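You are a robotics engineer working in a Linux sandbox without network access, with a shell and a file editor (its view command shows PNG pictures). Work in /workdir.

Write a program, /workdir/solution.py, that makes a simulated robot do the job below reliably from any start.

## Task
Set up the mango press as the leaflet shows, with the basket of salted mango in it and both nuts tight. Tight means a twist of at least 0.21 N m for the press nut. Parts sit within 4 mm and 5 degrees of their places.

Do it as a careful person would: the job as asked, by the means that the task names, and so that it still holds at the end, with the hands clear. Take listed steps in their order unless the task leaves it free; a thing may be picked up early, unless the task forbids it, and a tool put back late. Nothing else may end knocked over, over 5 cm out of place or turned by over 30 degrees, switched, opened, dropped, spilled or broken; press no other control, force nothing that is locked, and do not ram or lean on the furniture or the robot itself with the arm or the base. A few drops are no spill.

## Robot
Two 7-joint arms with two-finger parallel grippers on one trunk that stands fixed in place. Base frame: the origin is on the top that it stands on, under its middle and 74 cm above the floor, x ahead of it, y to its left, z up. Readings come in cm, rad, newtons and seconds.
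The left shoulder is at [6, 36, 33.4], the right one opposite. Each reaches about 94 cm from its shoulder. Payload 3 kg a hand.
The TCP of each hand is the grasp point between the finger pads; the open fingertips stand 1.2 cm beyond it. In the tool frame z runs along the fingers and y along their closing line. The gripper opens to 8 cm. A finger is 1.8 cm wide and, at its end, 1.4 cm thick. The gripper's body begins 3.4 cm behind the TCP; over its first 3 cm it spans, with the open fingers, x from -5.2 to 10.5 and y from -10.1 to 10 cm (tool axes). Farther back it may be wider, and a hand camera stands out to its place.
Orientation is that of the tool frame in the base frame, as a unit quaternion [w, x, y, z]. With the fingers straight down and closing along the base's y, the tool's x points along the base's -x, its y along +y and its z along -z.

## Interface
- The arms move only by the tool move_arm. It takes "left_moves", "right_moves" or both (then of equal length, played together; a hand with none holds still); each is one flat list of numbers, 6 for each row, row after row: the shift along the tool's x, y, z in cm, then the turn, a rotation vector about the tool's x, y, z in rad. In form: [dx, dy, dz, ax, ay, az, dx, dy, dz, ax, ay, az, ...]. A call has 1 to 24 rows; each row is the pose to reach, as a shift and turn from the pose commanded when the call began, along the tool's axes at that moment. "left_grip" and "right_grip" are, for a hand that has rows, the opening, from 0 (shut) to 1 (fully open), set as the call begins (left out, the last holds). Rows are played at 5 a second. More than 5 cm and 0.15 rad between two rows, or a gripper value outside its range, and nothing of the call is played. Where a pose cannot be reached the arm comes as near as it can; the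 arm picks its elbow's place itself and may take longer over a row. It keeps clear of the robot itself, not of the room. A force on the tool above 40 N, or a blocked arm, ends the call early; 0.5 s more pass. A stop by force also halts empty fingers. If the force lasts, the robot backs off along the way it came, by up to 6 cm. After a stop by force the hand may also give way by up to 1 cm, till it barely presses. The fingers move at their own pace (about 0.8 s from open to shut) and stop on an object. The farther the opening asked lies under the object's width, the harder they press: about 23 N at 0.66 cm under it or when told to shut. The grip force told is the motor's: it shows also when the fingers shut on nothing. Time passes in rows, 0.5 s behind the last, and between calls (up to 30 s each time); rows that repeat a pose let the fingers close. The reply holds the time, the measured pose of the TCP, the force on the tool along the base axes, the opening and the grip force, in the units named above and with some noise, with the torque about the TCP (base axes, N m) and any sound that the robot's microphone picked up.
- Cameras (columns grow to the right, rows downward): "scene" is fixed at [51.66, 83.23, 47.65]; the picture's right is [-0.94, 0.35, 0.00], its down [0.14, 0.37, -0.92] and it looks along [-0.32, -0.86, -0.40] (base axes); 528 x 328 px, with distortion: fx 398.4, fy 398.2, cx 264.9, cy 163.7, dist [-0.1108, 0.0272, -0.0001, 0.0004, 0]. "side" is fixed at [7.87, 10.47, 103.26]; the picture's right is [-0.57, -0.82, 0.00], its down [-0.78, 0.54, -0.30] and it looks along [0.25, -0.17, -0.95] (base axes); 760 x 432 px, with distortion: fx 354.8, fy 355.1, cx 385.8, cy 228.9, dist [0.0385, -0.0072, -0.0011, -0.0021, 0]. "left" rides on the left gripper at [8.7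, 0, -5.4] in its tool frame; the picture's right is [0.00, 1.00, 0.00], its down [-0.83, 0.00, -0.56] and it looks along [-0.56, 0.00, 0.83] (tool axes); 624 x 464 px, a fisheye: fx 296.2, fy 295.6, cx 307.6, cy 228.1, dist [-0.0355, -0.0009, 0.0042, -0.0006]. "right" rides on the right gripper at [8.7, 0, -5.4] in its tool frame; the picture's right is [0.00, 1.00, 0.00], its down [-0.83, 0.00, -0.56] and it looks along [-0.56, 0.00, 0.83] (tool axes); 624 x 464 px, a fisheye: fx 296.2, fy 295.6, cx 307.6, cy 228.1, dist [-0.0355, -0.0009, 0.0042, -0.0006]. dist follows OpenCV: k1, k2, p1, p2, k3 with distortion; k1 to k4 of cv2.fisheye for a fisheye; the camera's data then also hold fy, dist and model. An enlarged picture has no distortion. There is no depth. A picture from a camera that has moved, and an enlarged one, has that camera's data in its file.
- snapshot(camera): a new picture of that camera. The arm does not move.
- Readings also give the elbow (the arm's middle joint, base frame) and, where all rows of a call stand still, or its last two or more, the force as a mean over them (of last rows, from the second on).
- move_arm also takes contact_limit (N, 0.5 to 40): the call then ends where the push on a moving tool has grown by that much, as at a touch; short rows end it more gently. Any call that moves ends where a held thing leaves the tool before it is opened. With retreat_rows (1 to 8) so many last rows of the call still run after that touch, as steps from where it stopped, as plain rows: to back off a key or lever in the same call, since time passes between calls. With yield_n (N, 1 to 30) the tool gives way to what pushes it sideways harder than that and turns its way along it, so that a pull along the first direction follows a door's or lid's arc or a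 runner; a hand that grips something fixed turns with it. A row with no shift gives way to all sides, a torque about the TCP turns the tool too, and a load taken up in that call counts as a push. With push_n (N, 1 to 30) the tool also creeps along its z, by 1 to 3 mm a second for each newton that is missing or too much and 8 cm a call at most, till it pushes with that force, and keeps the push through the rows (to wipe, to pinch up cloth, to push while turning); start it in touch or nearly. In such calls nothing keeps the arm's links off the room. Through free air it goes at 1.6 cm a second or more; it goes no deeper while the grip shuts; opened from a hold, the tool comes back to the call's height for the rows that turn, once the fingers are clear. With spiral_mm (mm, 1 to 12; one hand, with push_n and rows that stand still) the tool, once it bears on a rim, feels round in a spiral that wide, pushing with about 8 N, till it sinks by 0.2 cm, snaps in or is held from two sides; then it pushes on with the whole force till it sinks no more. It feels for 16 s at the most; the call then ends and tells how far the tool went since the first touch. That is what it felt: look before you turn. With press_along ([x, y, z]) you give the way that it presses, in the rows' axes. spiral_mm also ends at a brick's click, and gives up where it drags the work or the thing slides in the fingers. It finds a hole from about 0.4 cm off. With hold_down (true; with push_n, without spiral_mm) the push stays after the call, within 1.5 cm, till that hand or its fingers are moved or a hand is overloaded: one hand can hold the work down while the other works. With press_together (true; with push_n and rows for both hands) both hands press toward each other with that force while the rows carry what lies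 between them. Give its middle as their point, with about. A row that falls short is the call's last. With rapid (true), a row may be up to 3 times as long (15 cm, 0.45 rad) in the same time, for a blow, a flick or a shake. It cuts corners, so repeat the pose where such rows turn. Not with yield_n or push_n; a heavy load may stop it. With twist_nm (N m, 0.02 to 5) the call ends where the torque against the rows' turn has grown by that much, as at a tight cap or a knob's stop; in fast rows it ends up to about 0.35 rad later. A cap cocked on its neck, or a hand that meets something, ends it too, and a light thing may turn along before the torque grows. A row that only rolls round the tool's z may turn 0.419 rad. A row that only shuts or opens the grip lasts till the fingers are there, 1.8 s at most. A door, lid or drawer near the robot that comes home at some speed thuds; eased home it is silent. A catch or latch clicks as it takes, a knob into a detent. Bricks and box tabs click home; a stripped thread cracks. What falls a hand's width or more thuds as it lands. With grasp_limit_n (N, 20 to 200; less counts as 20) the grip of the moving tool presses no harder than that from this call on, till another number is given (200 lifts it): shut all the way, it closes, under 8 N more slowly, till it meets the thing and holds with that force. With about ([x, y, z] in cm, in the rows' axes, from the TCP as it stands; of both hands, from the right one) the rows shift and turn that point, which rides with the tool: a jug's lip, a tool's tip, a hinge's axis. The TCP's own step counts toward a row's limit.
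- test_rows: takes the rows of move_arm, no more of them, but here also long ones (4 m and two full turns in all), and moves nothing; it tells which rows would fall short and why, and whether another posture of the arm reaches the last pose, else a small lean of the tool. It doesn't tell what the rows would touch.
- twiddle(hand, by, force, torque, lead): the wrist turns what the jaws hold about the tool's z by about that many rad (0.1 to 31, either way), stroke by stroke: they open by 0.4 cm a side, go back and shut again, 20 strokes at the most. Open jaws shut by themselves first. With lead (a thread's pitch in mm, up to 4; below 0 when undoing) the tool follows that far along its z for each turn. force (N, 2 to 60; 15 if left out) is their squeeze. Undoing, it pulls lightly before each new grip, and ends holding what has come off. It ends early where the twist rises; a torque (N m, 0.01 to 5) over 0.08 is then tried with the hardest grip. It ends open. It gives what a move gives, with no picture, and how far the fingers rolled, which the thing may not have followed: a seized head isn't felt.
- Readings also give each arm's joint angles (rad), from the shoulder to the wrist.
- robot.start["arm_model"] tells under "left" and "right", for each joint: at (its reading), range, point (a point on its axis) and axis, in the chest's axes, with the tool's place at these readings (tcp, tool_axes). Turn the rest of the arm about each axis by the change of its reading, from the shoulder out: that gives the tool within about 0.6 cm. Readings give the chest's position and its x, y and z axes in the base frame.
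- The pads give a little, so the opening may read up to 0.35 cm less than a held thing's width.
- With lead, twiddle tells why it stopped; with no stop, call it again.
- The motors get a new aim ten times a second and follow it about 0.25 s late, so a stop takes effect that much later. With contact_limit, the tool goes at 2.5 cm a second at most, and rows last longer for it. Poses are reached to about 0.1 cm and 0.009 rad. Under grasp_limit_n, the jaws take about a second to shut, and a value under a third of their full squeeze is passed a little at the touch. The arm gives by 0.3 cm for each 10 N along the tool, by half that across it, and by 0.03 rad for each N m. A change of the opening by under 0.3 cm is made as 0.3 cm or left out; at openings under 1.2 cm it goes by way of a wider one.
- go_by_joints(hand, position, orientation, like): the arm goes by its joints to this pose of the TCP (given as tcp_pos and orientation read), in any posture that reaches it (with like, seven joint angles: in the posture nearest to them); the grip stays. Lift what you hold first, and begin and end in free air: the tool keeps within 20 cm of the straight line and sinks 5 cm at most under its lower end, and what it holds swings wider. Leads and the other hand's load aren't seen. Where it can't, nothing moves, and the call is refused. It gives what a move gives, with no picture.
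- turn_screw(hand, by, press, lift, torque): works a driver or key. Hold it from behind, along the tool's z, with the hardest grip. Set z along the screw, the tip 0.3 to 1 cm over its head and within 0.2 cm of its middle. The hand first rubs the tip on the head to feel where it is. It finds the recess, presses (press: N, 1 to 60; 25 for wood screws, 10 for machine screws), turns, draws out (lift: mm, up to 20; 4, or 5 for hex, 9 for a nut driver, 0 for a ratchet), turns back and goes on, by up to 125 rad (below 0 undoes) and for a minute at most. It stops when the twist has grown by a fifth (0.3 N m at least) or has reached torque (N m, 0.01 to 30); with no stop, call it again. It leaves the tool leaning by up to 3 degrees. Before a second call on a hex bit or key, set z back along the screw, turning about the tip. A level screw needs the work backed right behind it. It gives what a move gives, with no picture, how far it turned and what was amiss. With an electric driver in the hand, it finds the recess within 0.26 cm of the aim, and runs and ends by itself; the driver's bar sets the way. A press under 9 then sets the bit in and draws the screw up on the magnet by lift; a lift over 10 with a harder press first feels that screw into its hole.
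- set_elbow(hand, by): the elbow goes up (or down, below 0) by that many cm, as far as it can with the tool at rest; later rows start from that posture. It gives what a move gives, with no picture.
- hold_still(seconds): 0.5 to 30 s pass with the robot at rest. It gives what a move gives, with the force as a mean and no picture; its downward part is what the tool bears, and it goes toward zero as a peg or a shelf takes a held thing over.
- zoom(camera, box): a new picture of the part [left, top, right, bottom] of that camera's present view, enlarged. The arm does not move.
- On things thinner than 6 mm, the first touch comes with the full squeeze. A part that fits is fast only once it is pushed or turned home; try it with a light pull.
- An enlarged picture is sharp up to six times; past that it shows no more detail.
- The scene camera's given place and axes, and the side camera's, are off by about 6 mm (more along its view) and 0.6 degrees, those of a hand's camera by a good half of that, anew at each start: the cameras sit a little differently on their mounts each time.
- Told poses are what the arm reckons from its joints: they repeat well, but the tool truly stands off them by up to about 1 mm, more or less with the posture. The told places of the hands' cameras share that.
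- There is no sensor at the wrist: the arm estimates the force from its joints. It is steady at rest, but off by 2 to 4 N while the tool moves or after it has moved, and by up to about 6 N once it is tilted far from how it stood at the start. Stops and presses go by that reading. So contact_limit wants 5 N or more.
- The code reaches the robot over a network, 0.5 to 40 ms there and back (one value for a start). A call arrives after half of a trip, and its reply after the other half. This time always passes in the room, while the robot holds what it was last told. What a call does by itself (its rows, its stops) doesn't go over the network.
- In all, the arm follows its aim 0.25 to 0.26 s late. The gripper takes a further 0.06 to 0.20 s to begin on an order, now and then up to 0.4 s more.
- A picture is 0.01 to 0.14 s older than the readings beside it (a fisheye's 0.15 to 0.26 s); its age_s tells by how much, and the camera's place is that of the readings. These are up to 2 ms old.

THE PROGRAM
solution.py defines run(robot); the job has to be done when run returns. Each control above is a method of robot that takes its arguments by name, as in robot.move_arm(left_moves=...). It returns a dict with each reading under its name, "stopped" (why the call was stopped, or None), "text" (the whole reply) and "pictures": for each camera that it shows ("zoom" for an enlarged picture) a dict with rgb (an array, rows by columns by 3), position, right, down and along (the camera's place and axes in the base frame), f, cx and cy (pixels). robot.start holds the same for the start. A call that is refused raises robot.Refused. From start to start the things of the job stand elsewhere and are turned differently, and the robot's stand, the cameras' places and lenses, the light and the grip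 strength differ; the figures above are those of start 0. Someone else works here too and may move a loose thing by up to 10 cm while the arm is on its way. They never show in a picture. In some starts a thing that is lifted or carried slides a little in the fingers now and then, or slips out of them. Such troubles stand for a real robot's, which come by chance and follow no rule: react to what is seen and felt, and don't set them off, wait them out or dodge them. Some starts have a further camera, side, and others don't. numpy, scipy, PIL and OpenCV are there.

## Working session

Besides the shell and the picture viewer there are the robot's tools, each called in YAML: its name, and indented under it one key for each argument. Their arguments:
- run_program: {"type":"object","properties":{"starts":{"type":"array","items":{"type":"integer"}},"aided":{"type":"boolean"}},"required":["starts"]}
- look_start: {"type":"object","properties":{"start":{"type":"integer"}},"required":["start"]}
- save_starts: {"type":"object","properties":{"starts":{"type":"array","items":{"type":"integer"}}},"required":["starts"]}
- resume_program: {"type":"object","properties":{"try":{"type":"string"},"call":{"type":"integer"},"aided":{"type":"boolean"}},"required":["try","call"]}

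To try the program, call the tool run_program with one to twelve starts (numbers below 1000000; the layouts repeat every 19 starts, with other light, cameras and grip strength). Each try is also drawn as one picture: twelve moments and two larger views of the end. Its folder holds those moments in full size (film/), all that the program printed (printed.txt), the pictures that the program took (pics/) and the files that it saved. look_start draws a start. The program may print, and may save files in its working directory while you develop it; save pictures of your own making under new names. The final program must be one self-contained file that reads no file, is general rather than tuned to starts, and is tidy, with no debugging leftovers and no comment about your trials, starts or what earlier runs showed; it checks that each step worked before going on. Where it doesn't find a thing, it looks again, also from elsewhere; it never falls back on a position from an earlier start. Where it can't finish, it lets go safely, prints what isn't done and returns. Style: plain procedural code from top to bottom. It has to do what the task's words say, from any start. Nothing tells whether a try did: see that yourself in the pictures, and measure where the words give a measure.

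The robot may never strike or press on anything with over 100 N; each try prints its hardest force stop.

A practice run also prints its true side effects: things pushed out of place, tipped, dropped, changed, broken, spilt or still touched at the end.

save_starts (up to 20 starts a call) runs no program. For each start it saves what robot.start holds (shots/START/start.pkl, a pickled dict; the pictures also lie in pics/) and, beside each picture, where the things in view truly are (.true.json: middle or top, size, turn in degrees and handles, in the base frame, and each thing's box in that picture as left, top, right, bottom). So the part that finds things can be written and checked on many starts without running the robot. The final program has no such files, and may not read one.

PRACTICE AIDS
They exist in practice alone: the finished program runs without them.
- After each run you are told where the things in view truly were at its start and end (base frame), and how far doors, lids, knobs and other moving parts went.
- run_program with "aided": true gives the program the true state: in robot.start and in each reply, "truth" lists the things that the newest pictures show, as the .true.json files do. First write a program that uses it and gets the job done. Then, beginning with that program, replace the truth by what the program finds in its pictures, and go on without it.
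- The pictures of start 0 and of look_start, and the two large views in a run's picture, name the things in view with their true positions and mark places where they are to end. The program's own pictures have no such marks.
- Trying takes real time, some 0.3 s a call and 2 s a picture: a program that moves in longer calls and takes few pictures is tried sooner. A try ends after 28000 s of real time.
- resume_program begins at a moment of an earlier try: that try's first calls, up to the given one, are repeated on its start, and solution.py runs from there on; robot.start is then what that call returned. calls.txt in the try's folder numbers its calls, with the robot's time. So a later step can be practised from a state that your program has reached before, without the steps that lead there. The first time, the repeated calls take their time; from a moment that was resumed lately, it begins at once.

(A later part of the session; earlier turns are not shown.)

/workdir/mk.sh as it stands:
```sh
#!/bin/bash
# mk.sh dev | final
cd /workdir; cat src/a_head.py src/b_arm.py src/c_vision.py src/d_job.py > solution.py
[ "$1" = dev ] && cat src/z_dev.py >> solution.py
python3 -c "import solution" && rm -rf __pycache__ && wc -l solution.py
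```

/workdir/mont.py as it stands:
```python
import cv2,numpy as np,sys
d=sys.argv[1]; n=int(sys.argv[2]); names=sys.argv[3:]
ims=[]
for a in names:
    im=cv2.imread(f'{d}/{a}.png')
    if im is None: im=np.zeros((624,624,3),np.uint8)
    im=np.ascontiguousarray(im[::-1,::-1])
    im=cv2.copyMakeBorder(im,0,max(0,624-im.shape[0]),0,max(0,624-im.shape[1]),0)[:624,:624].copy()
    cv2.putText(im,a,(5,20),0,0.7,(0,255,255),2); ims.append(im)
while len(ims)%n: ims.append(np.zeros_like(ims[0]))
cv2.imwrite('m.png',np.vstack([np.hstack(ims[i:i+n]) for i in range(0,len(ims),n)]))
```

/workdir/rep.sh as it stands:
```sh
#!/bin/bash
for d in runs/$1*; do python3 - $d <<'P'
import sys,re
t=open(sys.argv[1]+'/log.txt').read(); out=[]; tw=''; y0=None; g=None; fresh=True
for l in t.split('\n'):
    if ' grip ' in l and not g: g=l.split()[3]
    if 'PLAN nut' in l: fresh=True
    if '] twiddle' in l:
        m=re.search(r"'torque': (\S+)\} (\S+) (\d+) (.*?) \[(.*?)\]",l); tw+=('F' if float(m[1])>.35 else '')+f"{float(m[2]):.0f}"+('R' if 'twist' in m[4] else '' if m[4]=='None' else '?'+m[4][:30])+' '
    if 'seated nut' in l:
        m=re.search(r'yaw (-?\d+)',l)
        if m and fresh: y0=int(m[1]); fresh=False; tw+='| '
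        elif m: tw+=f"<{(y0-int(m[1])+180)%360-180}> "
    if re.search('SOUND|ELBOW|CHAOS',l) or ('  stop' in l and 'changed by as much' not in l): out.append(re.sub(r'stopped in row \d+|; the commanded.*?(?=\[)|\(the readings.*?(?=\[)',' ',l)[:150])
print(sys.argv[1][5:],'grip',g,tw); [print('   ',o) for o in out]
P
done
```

```bash
cd /workdir
grep -v "  press\|go_by" runs/046_start60/log.txt | cut -c1-200; ./mk.sh dev
```

```text
[342 p2] stock False [('bar', [23.77, -18.98, 0.8]), ('block', [22.2, 13.59, 0.8]), ('nut', [38.24, 30.53, 2.27])]
[362 p3] stock True [('bar', [23.77, -18.98, 0.8]), ('block', [22.11, 13.86, 0.8]), ('nut', [37.79, 29.47, 2.26])]
[376 p3] PLAN nut left [38.25, 30.23, 2.51] 59 -> 59 lean 32 cost 6.8 room 8.6
[382 p4]   locate nut [37.6, 29.51, 2.27] 0.14 err [-0.7, -0.49, 0.67] tilt 90 yaw -1
[382 p4] LET GO the nut has been moved
[382 p4] PLAN nut left [38.19, 30.01, 2.52] -93 -> -93 lean 16 cost 4.8 room 6.2
[392 p5]   locate nut [38.26, 30.54, 2.27] 0.41 err [-0.04, 0.54, 0.67] tilt 90 yaw -1
[404 p6]   locate nut [38.26, 30.61, 2.28] 0.53 err [-0.04, 0.61, 0.68] tilt 90 yaw -1
[411 p6]   grip 21.5 2.91
[414 p6] LET GO the nut lay on its side
[418 p6]   stop move_arm stopped in row 5 (left hand): the force on the tool changed by as much as was asked; the commanded pose now li [38.24, 30.02, 2.59] [1.6, -0.6, -0.9]
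[422 p6] PLAN nut left [38.19, 30.01, 2.15] -60 -> -60 lean 0 cost 3.8 room 8.6
[430 p7]   locate nut [37.95, 29.96, 0.8] 0.05 err [-0.35, -1.34, -0.0] tilt 0 yaw 32
[430 p7] LET GO the nut has been moved
[430 p7] PLAN nut left [38.44, 31.06, 2.15] -60 -> -60 lean 0 cost 3.8 room 9.7
[434 p8]   locate nut [38.42, 31.09, 0.8] 0.68 err [0.12, -0.21, -0.0] tilt 0 yaw 32
[445 p9]   locate nut [38.35, 31.17, 0.79] 0.58 err [0.05, -0.13, -0.01] tilt 0 yaw 32
[451 p9]   grip 21.4 2.96
[455 p10]   held upturned nut [0.03, -0.03, 0.95] [-0.02, -0.01, -0.0] foot 20.09 0.4 open 2.96 
[455 p10]   held nut [-0.13, -0.03, 1.45] [0.0, 0.35, 0.0] foot 19.59 0.63 open 2.96 err [0.08, -0.23, -0.11] tilt 0 yaw 32
[455 p10] LET GO None
[466 p10]   stop move_arm stopped in row 13 (left hand): the held thing left the tool; the commanded pose is now the measured one [38.38, 31.2, 3.4] [1.3, -1.5, 0.8]
1328 solution.py
```

run_program:
  starts: [75,76,77,78,79,80,81,82]
  aided: true

```text
start 75: the program ran to its end; ended at 932 s after 518 calls; force stops 0; side effects: none; picture: runs/047_start75/film.png
truly, at the start (base frame, cm): brine dish middle [33.2, 27.8, 2.1], turned -90.0 degrees; mango basket middle [33.7, -9.5, 4.3], turned -111.0 degrees; pressing plate middle [22.2, 24.8, 2.3], turned -76.0 degrees; pressure block middle [31.6, 37.1, 3.5], turned -137.0 degrees; press bar middle [17.3, -17.4, 1.6], turned 109.0 degrees; press nut middle [25.0, -12.5, 1.5], turned -75.0 degrees; press nut middle [31.4, -22.1, 1.5], turned 158.0 degrees; mango press leaflet middle [55.3, 9.6, 13.3], turned -90.0 degrees; press bed middle [28.0, 8.3, 8.6], turned -90.0 degrees; press work board middle [28.0, 8.3, 0.4], turned -90.0 degrees
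truly, at the end (base frame, cm): brine dish middle [28.0, 8.4, 4.2], turned -75.0 degrees; mango basket middle [28.1, 8.4, 6.8], turned -143.0 degrees; pressing plate middle [28.1, 8.4, 10.0], turned -36.0 degrees; pressure block middle [28.1, 8.3, 12.0], turned -142.0 degrees; press bar middle [27.9, 8.3, 14.6], turned 89.0 degrees; press nut middle [28.1, 16.2, 16.1], turned -68.0 degrees; press nut middle [27.9, 0.6, 16.1], turned 152.0 degrees; mango press leaflet middle [55.3, 9.6, 13.3], turned -90.0 degrees
Trying the basket again: the basket has been moved.
The mango press is set up, and both nuts are tight.

start 76: the program ran to its end; ended at 1085 s after 630 calls; force stops 0; side effects: none; picture: runs/047_start76/film.png
truly, at the start (base frame, cm): brine dish middle [38.2, 22.8, 2.1], turned -90.0 degrees; mango basket middle [38.8, -16.2, 4.3], turned -90.0 degrees; pressing plate middle [26.0, 23.5, 2.3], turned 113.0 degrees; pressure block middle [41.0, 32.1, 3.5], turned -174.0 degrees; press bar middle [23.8, -18.9, 1.6], turned -90.0 degrees; press nut middle [28.8, -26.6, 1.5], turned 44.0 degrees; press nut middle [41.6, -27.4, 1.5], turned -121.0 degrees; mango press leaflet middle [58.2, 4.0, 13.3], turned -86.0 degrees; press bed middle [33.0, 3.3, 8.6], turned -90.0 degrees; press work board middle [33.0, 3.3, 0.4], turned -90.0 degrees
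truly, at the end (base frame, cm): brine dish middle [33.0, 3.4, 4.2], turned -134.0 degrees; mango basket middle [33.1, 3.4, 6.8], turned -89.0 degrees; pressing plate middle [33.2, 3.3, 10.0], turned 122.0 degrees; pressure block middle [33.1, 3.3, 12.0], turned 150.0 degrees; press bar middle [33.0, 3.3, 14.6], turned -91.0 degrees; press nut middle [33.2, 11.2, 16.1], turned 26.0 degrees; press nut middle [32.8, -4.4, 16.1], turned -67.0 degrees; mango press leaflet middle [58.2, 4.0, 13.3], turned -86.0 degrees
Trying the dish again: the dish has been moved.
Trying the nut again: the nut has been moved.
Trying the nut again: neither hand can get at the nut.
Trying the nut again: the nut has been moved.
Trying the nut again: neither hand can get at the nut.
Trying the nut again: the nut has been moved.
Trying the nut again: neither hand can get at the nut.
Trying the nut again: the nut has been moved.
Trying the nut again: neither hand can get at the nut.
Trying the nut again: the nut has been moved.
Trying the nut again: neither hand can get at the nut.
Trying the nut again: the nut has been moved.
Trying the nut again: neither hand can get at the nut.
The mango press is set up, and both nuts are tight.

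start 77: the program ran to its end; ended at 990 s after 564 calls; force stops 0; side effects: none; picture: runs/047_start77/film.png
truly, at the start (base frame, cm): brine dish middle [38.2, 22.8, 2.1], turned -90.0 degrees; mango basket middle [38.8, -16.2, 4.3], turned -90.0 degrees; pressing plate middle [27.1, 23.9, 2.3], turned -175.0 degrees; pressure block middle [26.8, 33.9, 3.5], turned 39.0 degrees; press bar middle [23.8, -18.9, 1.6], turned -90.0 degrees; press nut middle [22.0, -1.2, 1.5], turned 27.0 degrees; press nut middle [31.2, -11.7, 1.5], turned -154.0 degrees; mango press leaflet middle [58.2, 2.5, 13.3], turned -95.0 degrees
truly, at the end (base frame, cm): brine dish middle [32.8, 3.4, 4.2], turned -120.0 degrees; mango basket middle [32.8, 3.3, 6.8], turned -90.0 degrees; pressing plate middle [32.8, 3.3, 10.0], turned -166.0 degrees; pressure block middle [32.7, 3.3, 12.0], turned 49.0 degrees; press bar middle [32.8, 3.3, 14.6], turned -90.0 degrees; press nut middle [32.8, -4.5, 16.1], turned 87.0 degrees; press nut middle [32.9, 11.1, 16.1], turned -164.0 degrees; mango press leaflet middle [58.2, 2.5, 13.3], turned -95.0 degrees
Trying the basket again: the basket has been moved.
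Trying the nut again: while lifting the nut: stopped in row 4 (right hand): the held thing left the tool.
Trying the nut again: while lifting the nut: stopped in row 13 (right hand): the held thing left the tool.
The mango press is set up, and both nuts are tight.

start 78: the program ran to its end; ended at 1002 s after 565 calls; force stops 0; side effects: none; picture: runs/047_start78/film.png
truly, at the start (base frame, cm): brine dish middle [38.2, 17.8, 2.1], turned -90.0 degrees; mango basket middle [38.8, -21.2, 4.3], turned -90.0 degrees; pressing plate middle [23.8, 16.2, 2.3], turned -34.0 degrees; pressure block middle [23.0, 27.1, 3.5], turned -172.0 degrees; press bar middle [23.8, -23.9, 1.6], turned -90.0 degrees; press nut middle [28.6, -21.6, 1.5], turned -103.0 degrees; press nut middle [40.9, -32.0, 1.5], turned -165.0 degrees; mango press leaflet middle [59.6, 3.7, 13.3], turned -95.0 degrees; press bed middle [33.0, -1.7, 8.6], turned -90.0 degrees; press work board middle [33.0, -1.7, 0.4], turned -90.0 degrees
truly, at the end (base frame, cm): brine dish middle [33.0, -1.6, 4.2], turned -128.0 degrees; mango basket middle [33.0, -1.7, 6.8], turned -63.0 degrees; pressing plate middle [33.0, -1.7, 10.0], turned -40.0 degrees; pressure block middle [33.0, -1.7, 12.0], turned -163.0 degrees; press bar middle [32.9, -1.6, 14.6], turned -92.0 degrees; press nut middle [33.1, 6.2, 16.1], turned -148.0 degrees; press nut middle [32.8, -9.4, 16.1], turned -146.0 degrees; mango press leaflet middle [59.6, 3.7, 13.3], turned -95.0 degrees
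Trying the dish again: while lifting the dish: stopped in row 6 (left hand): the held thing left the tool.
Trying the dish again: the dish has been moved.
Trying the plate again: the plate has been moved.
The mango press is set up, and both nuts are tight.

start 79: the program ran to its end; ended at 922 s after 513 calls; force stops 0; side effects: none; picture: runs/047_start79/film.png
truly, at the start (base frame, cm): brine dish middle [38.2, 22.8, 2.1], turned -90.0 degrees; mango basket middle [38.8, -16.2, 4.3], turned -90.0 degrees; pressing plate middle [26.0, 21.8, 2.3], turned -90.0 degrees; pressure block middle [22.2, 13.8, 3.5], turned -158.0 degrees; press bar middle [23.8, -18.9, 1.6], turned -90.0 degrees; press nut middle [22.4, -3.8, 1.5], turned 80.0 degrees; press nut middle [30.5, -25.7, 1.5], turned -90.0 degrees; mango press leaflet middle [56.8, -4.5, 13.3], turned -89.0 degrees; press bed middle [33.0, 3.3, 8.6], turned -90.0 degrees; press work board middle [33.0, 3.3, 0.4], turned -90.0 degrees
truly, at the end (base frame, cm): brine dish middle [32.9, 3.4, 4.2], turned -76.0 degrees; mango basket middle [33.0, 3.4, 6.8], turned -89.0 degrees; pressing plate middle [33.0, 3.3, 10.0], turned -80.0 degrees; pressure block middle [32.9, 3.3, 12.0], turned -108.0 degrees; press bar middle [32.9, 3.3, 14.6], turned -90.0 degrees; press nut middle [32.9, -4.5, 16.1], turned -35.0 degrees; press nut middle [32.9, 11.1, 16.1], turned -104.0 degrees; mango press leaflet middle [56.8, -4.5, 13.3], turned -89.0 degrees
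Trying the plate again: the plate has been moved.
The mango press is set up, and both nuts are tight.

start 80: the program ran to its end; ended at 33 s after 24 calls; force stops 0; side effects: none; picture: runs/047_start80/film.png
truly, at the start (base frame, cm): brine dish middle [38.2, 22.8, 2.1], turned -90.0 degrees; mango basket middle [40.3, -16.1, 4.3], turned -113.0 degrees; pressing plate middle [24.0, 22.7, 2.3], turned 83.0 degrees; pressure block middle [21.3, 32.7, 3.5], turned -58.0 degrees; press bar middle [23.8, -18.9, 1.6], turned -90.0 degrees; press nut middle [29.5, -23.6, 1.5], turned -26.0 degrees; press nut middle [39.0, -26.3, 1.5], turned 78.0 degrees; mango press leaflet middle [58.7, 0.0, 13.3], turned -87.0 degrees
truly, at the end (base frame, cm): brine dish middle [38.2, 22.8, 2.1], turned -90.0 degrees; mango basket middle [40.3, -16.1, 4.3], turned -113.0 degrees; pressing plate middle [24.0, 22.7, 2.3], turned 83.0 degrees; pressure block middle [21.3, 32.7, 3.5], turned -58.0 degrees; press bar middle [23.8, -18.9, 1.6], turned -90.0 degrees; press nut middle [29.5, -23.6, 1.5], turned -26.0 degrees; press nut middle [39.0, -26.3, 1.5], turned 78.0 degrees; mango press leaflet middle [58.7, 0.0, 13.3], turned -87.0 degrees
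Stopped: the press bed was not found. Not done: dish, basket, plate, block, bar, nut, nut.

start 81: the program ran to its end; ended at 907 s after 498 calls; force stops 0; side effects: none; picture: runs/047_start81/film.png
truly, at the start (base frame, cm): brine dish middle [38.2, 22.8, 2.1], turned -90.0 degrees; mango basket middle [38.8, -16.2, 4.3], turned -90.0 degrees; pressing plate middle [26.5, 19.8, 2.3], turned 81.0 degrees; pressure block middle [22.1, 10.9, 3.5], turned -45.0 degrees; press bar middle [23.8, -26.6, 1.6], turned 55.0 degrees; press nut middle [23.1, -2.6, 1.5], turned 125.0 degrees; press nut middle [33.6, -26.1, 1.5], turned 171.0 degrees; mango press leaflet middle [57.9, 9.7, 13.3], turned -89.0 degrees
truly, at the end (base frame, cm): brine dish middle [32.9, 3.4, 4.2], turned -79.0 degrees; mango basket middle [32.9, 3.4, 6.8], turned -91.0 degrees; pressing plate middle [32.9, 3.3, 10.0], turned 105.0 degrees; pressure block middle [32.8, 3.3, 12.0], turned 4.0 degrees; press bar middle [32.9, 3.3, 14.6], turned 89.0 degrees; press nut middle [32.8, -4.5, 16.1], turned 12.0 degrees; press nut middle [33.0, 11.1, 16.1], turned 157.0 degrees; mango press leaflet middle [57.9, 9.7, 13.3], turned -89.0 degrees
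The mango press is set up, and both nuts are tight.

start 82: the program ran to its end; ended at 958 s after 527 calls; force stops 0; side effects: none; picture: runs/047_start82/film.png
truly, at the start (base frame, cm): brine dish middle [38.2, 22.8, 2.1], turned -90.0 degrees; mango basket middle [38.8, -16.2, 4.3], turned -90.0 degrees; pressing plate middle [24.7, 23.6, 2.3], turned 31.0 degrees; pressure block middle [39.0, 32.4, 3.5], turned 145.0 degrees; press bar middle [23.8, -18.9, 1.6], turned -90.0 degrees; press nut middle [31.7, -20.8, 1.5], turned 176.0 degrees; press nut middle [39.6, -23.9, 1.5], turned -145.0 degrees; mango press leaflet middle [59.0, 4.2, 13.3], turned -83.0 degrees; press bed middle [33.0, 3.3, 8.6], turned -90.0 degrees; press work board middle [33.0, 3.3, 0.4], turned -90.0 degrees
truly, at the end (base frame, cm): brine dish middle [32.9, 3.3, 4.2], turned -124.0 degrees; mango basket middle [33.0, 3.3, 6.8], turned -94.0 degrees; pressing plate middle [32.9, 3.2, 10.0], turned 72.0 degrees; pressure block middle [32.9, 3.3, 12.0], turned 109.0 degrees; press bar middle [32.9, 3.3, 14.6], turned -91.0 degrees; press nut middle [33.1, 11.1, 16.1], turned 146.0 degrees; press nut middle [32.8, -4.5, 16.1], turned -110.0 degrees; mango press leaflet middle [59.0, 4.2, 13.3], turned -83.0 degrees
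Trying the plate again: the plate has been moved.
The mango press is set up, and both nuts are tight.
```

```bash
cd /workdir
./rep.sh 047 | cut -c1-170; cat runs/047_start80/log.txt | cut -c1-150; grep -n "nut" runs/047_start76/log.txt | cut -c1-200 | grep -v "seated\|twiddle" | sed -n 1,26p; python3 mont.py runs/047_start80/pics 2 $(ls runs/047_start80/pics | grep png | grep -v ^000 | head -2 | sed 's/.png//')
```

```text
047_start75 grip 35.7 | 18 18 3R <10> <18> <18> | 18 18 3R <7> <17> <17> 
047_start76 grip 35.7 | 18 18 3R <8> <20> <20> | 18 18 4R <11> <22> <22> 
047_start77 grip 20.9 | 18 18 4R <11> <16> <16> | 18 18 3R <12> <18> <18> 
    [385 p42]   stop move_arm   (right hand): the held thing left the tool [31.18, -12.57, 7.93] [0.4, 1.1, 0.1]
    [702 p55]   stop move_arm   (right hand): the held thing left the tool [22.0, -1.21, 21.07] [-0.1, 1.0, 0.3]
    [702 p55] SOUND heard: thud
047_start78 grip 35.3 | 18 18 4R <27> <36> <36> | 18 18 3R <10> <20> <20> 
    [117 p11]   stop move_arm   (left hand): the held thing left the tool [39.5, 22.7, 11.14] [0.8, 0.1, 0.4]
    [409 p46]   stop move_arm   (left hand): it sank and bears again, or is held from two sides [32.97, -5.01, 15.09] [0.9, 0.3, 2.4]
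047_start79 grip 34.9 | 18 18 2R <7> <19> <19> | 18 18 3R <10> <18> <18> 
047_start80 grip None 
047_start81 grip 43.9 | 18 18 3R <7> <18> <18> | 18 18 3R <9> <19> <19> 
047_start82 grip 34.4 | 18 18 3R <10> <18> <18> | 18 18 6R <31> <36> <36> 
    [401 p49]   stop move_arm   (left hand): it sank and bears again, or is held from two sides [33.05, 10.93, 17.66] [-2.2, -1.7, -0.4]
[26 p6] LET GO the press bed was not found
3:[53 p8] stock True [('basket', [38.93, -16.12, 0.8]), ('plate', [26.14, 23.49, 0.8]), ('bar', [23.91, -18.83, 0.8]), ('dish', [38.43, 22.85, 0.8]), ('block', [41.2, 32.09, 0.8]), ('nut', [28.95, -26
68:[336 p40] PLAN nut left [28.95, -26.52, 2.15] -95 -> -90 lean 0 cost 2.9 room 3.4
69:[343 p41]   locate nut [28.94, -26.61, 0.8] 0.83 err [0.14, -0.01, 0.0] tilt 0 yaw 44
70:[354 p42]   locate nut [28.94, -26.7, 0.81] 0.58 err [0.14, -0.1, 0.01] tilt 0 yaw 44
72:[363 p43]   held upturned nut [0.06, 0.12, 0.87] [-0.03, -0.19, -0.0] foot 20.09 0.29 open 2.87 
73:[363 p43]   held nut [0.1, 0.14, 1.29] [-0.01, -0.31, -0.0] foot 19.67 0.62 open 2.87 err [0.1, -0.07, 0.07] tilt 1 yaw 43
74:[368 p44]   held nut [0.06, 0.15, 1.33] [0.02, -0.14, -0.0] foot 19.54 0.64 open 2.87 err [0.15, -0.12, 0.04] tilt 1 yaw 48
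76:[372 p45]   held nut [0.06, 0.16, 1.31] [0.01, -0.22, -0.0] foot 17.36 0.64 open 2.87 err [0.18, -0.1, 0.06] tilt 1 yaw 48
79:[378 p46]   held nut [0.12, 0.12, 1.33] [0.0, -0.36, -0.0] foot 16.21 0.64 open 2.83 err [0.1, -0.06, 0.11] tilt 0 yaw 46
96:[630 p51] PLAN nut right [41.76, -27.32, 2.15] 15 -> 89 lean 0 cost 4.7 room 1.7
97:[634 p52]   locate nut [41.77, -27.36, 0.8] 0.2 err [0.17, 0.04, 0.0] tilt 0 yaw -121
98:[634 p52] LET GO the nut has been moved
101:[638 p52] LET GO neither hand can get at the nut
102:[648 p54] stock True [('nut', [41.71, -27.31, 0.8])]
103:[656 p54] PLAN nut right [41.71, -27.31, 2.15] 15 -> 89 lean 0 cost 4.2 room 1.7
105:[662 p55]   locate nut [41.76, -27.34, 0.8] 0.21 err [0.16, 0.06, 0.0] tilt 0 yaw -121
106:[662 p55] LET GO the nut has been moved
109:[666 p55] LET GO neither hand can get at the nut
110:[676 p57] stock True [('nut', [41.76, -27.32, 0.8])]
111:[683 p57] PLAN nut right [41.76, -27.32, 2.15] 15 -> 89 lean 0 cost 4.2 room 1.7
112:[688 p58]   locate nut [41.78, -27.3, 0.8] 0.22 err [0.18, 0.1, -0.0] tilt 0 yaw -121
113:[688 p58] LET GO the nut has been moved
116:[692 p58] LET GO neither hand can get at the nut
117:[701 p60] stock True [('nut', [41.74, -27.29, 0.8])]
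118:[708 p60] PLAN nut right [41.74, -27.29, 2.15] 15 -> 89 lean 0 cost 4.2 room 1.7
120:[715 p61]   locate nut [41.73, -27.34, 0.8] 0.22 err [0.13, 0.06, 0.0] tilt 0 yaw -121
```

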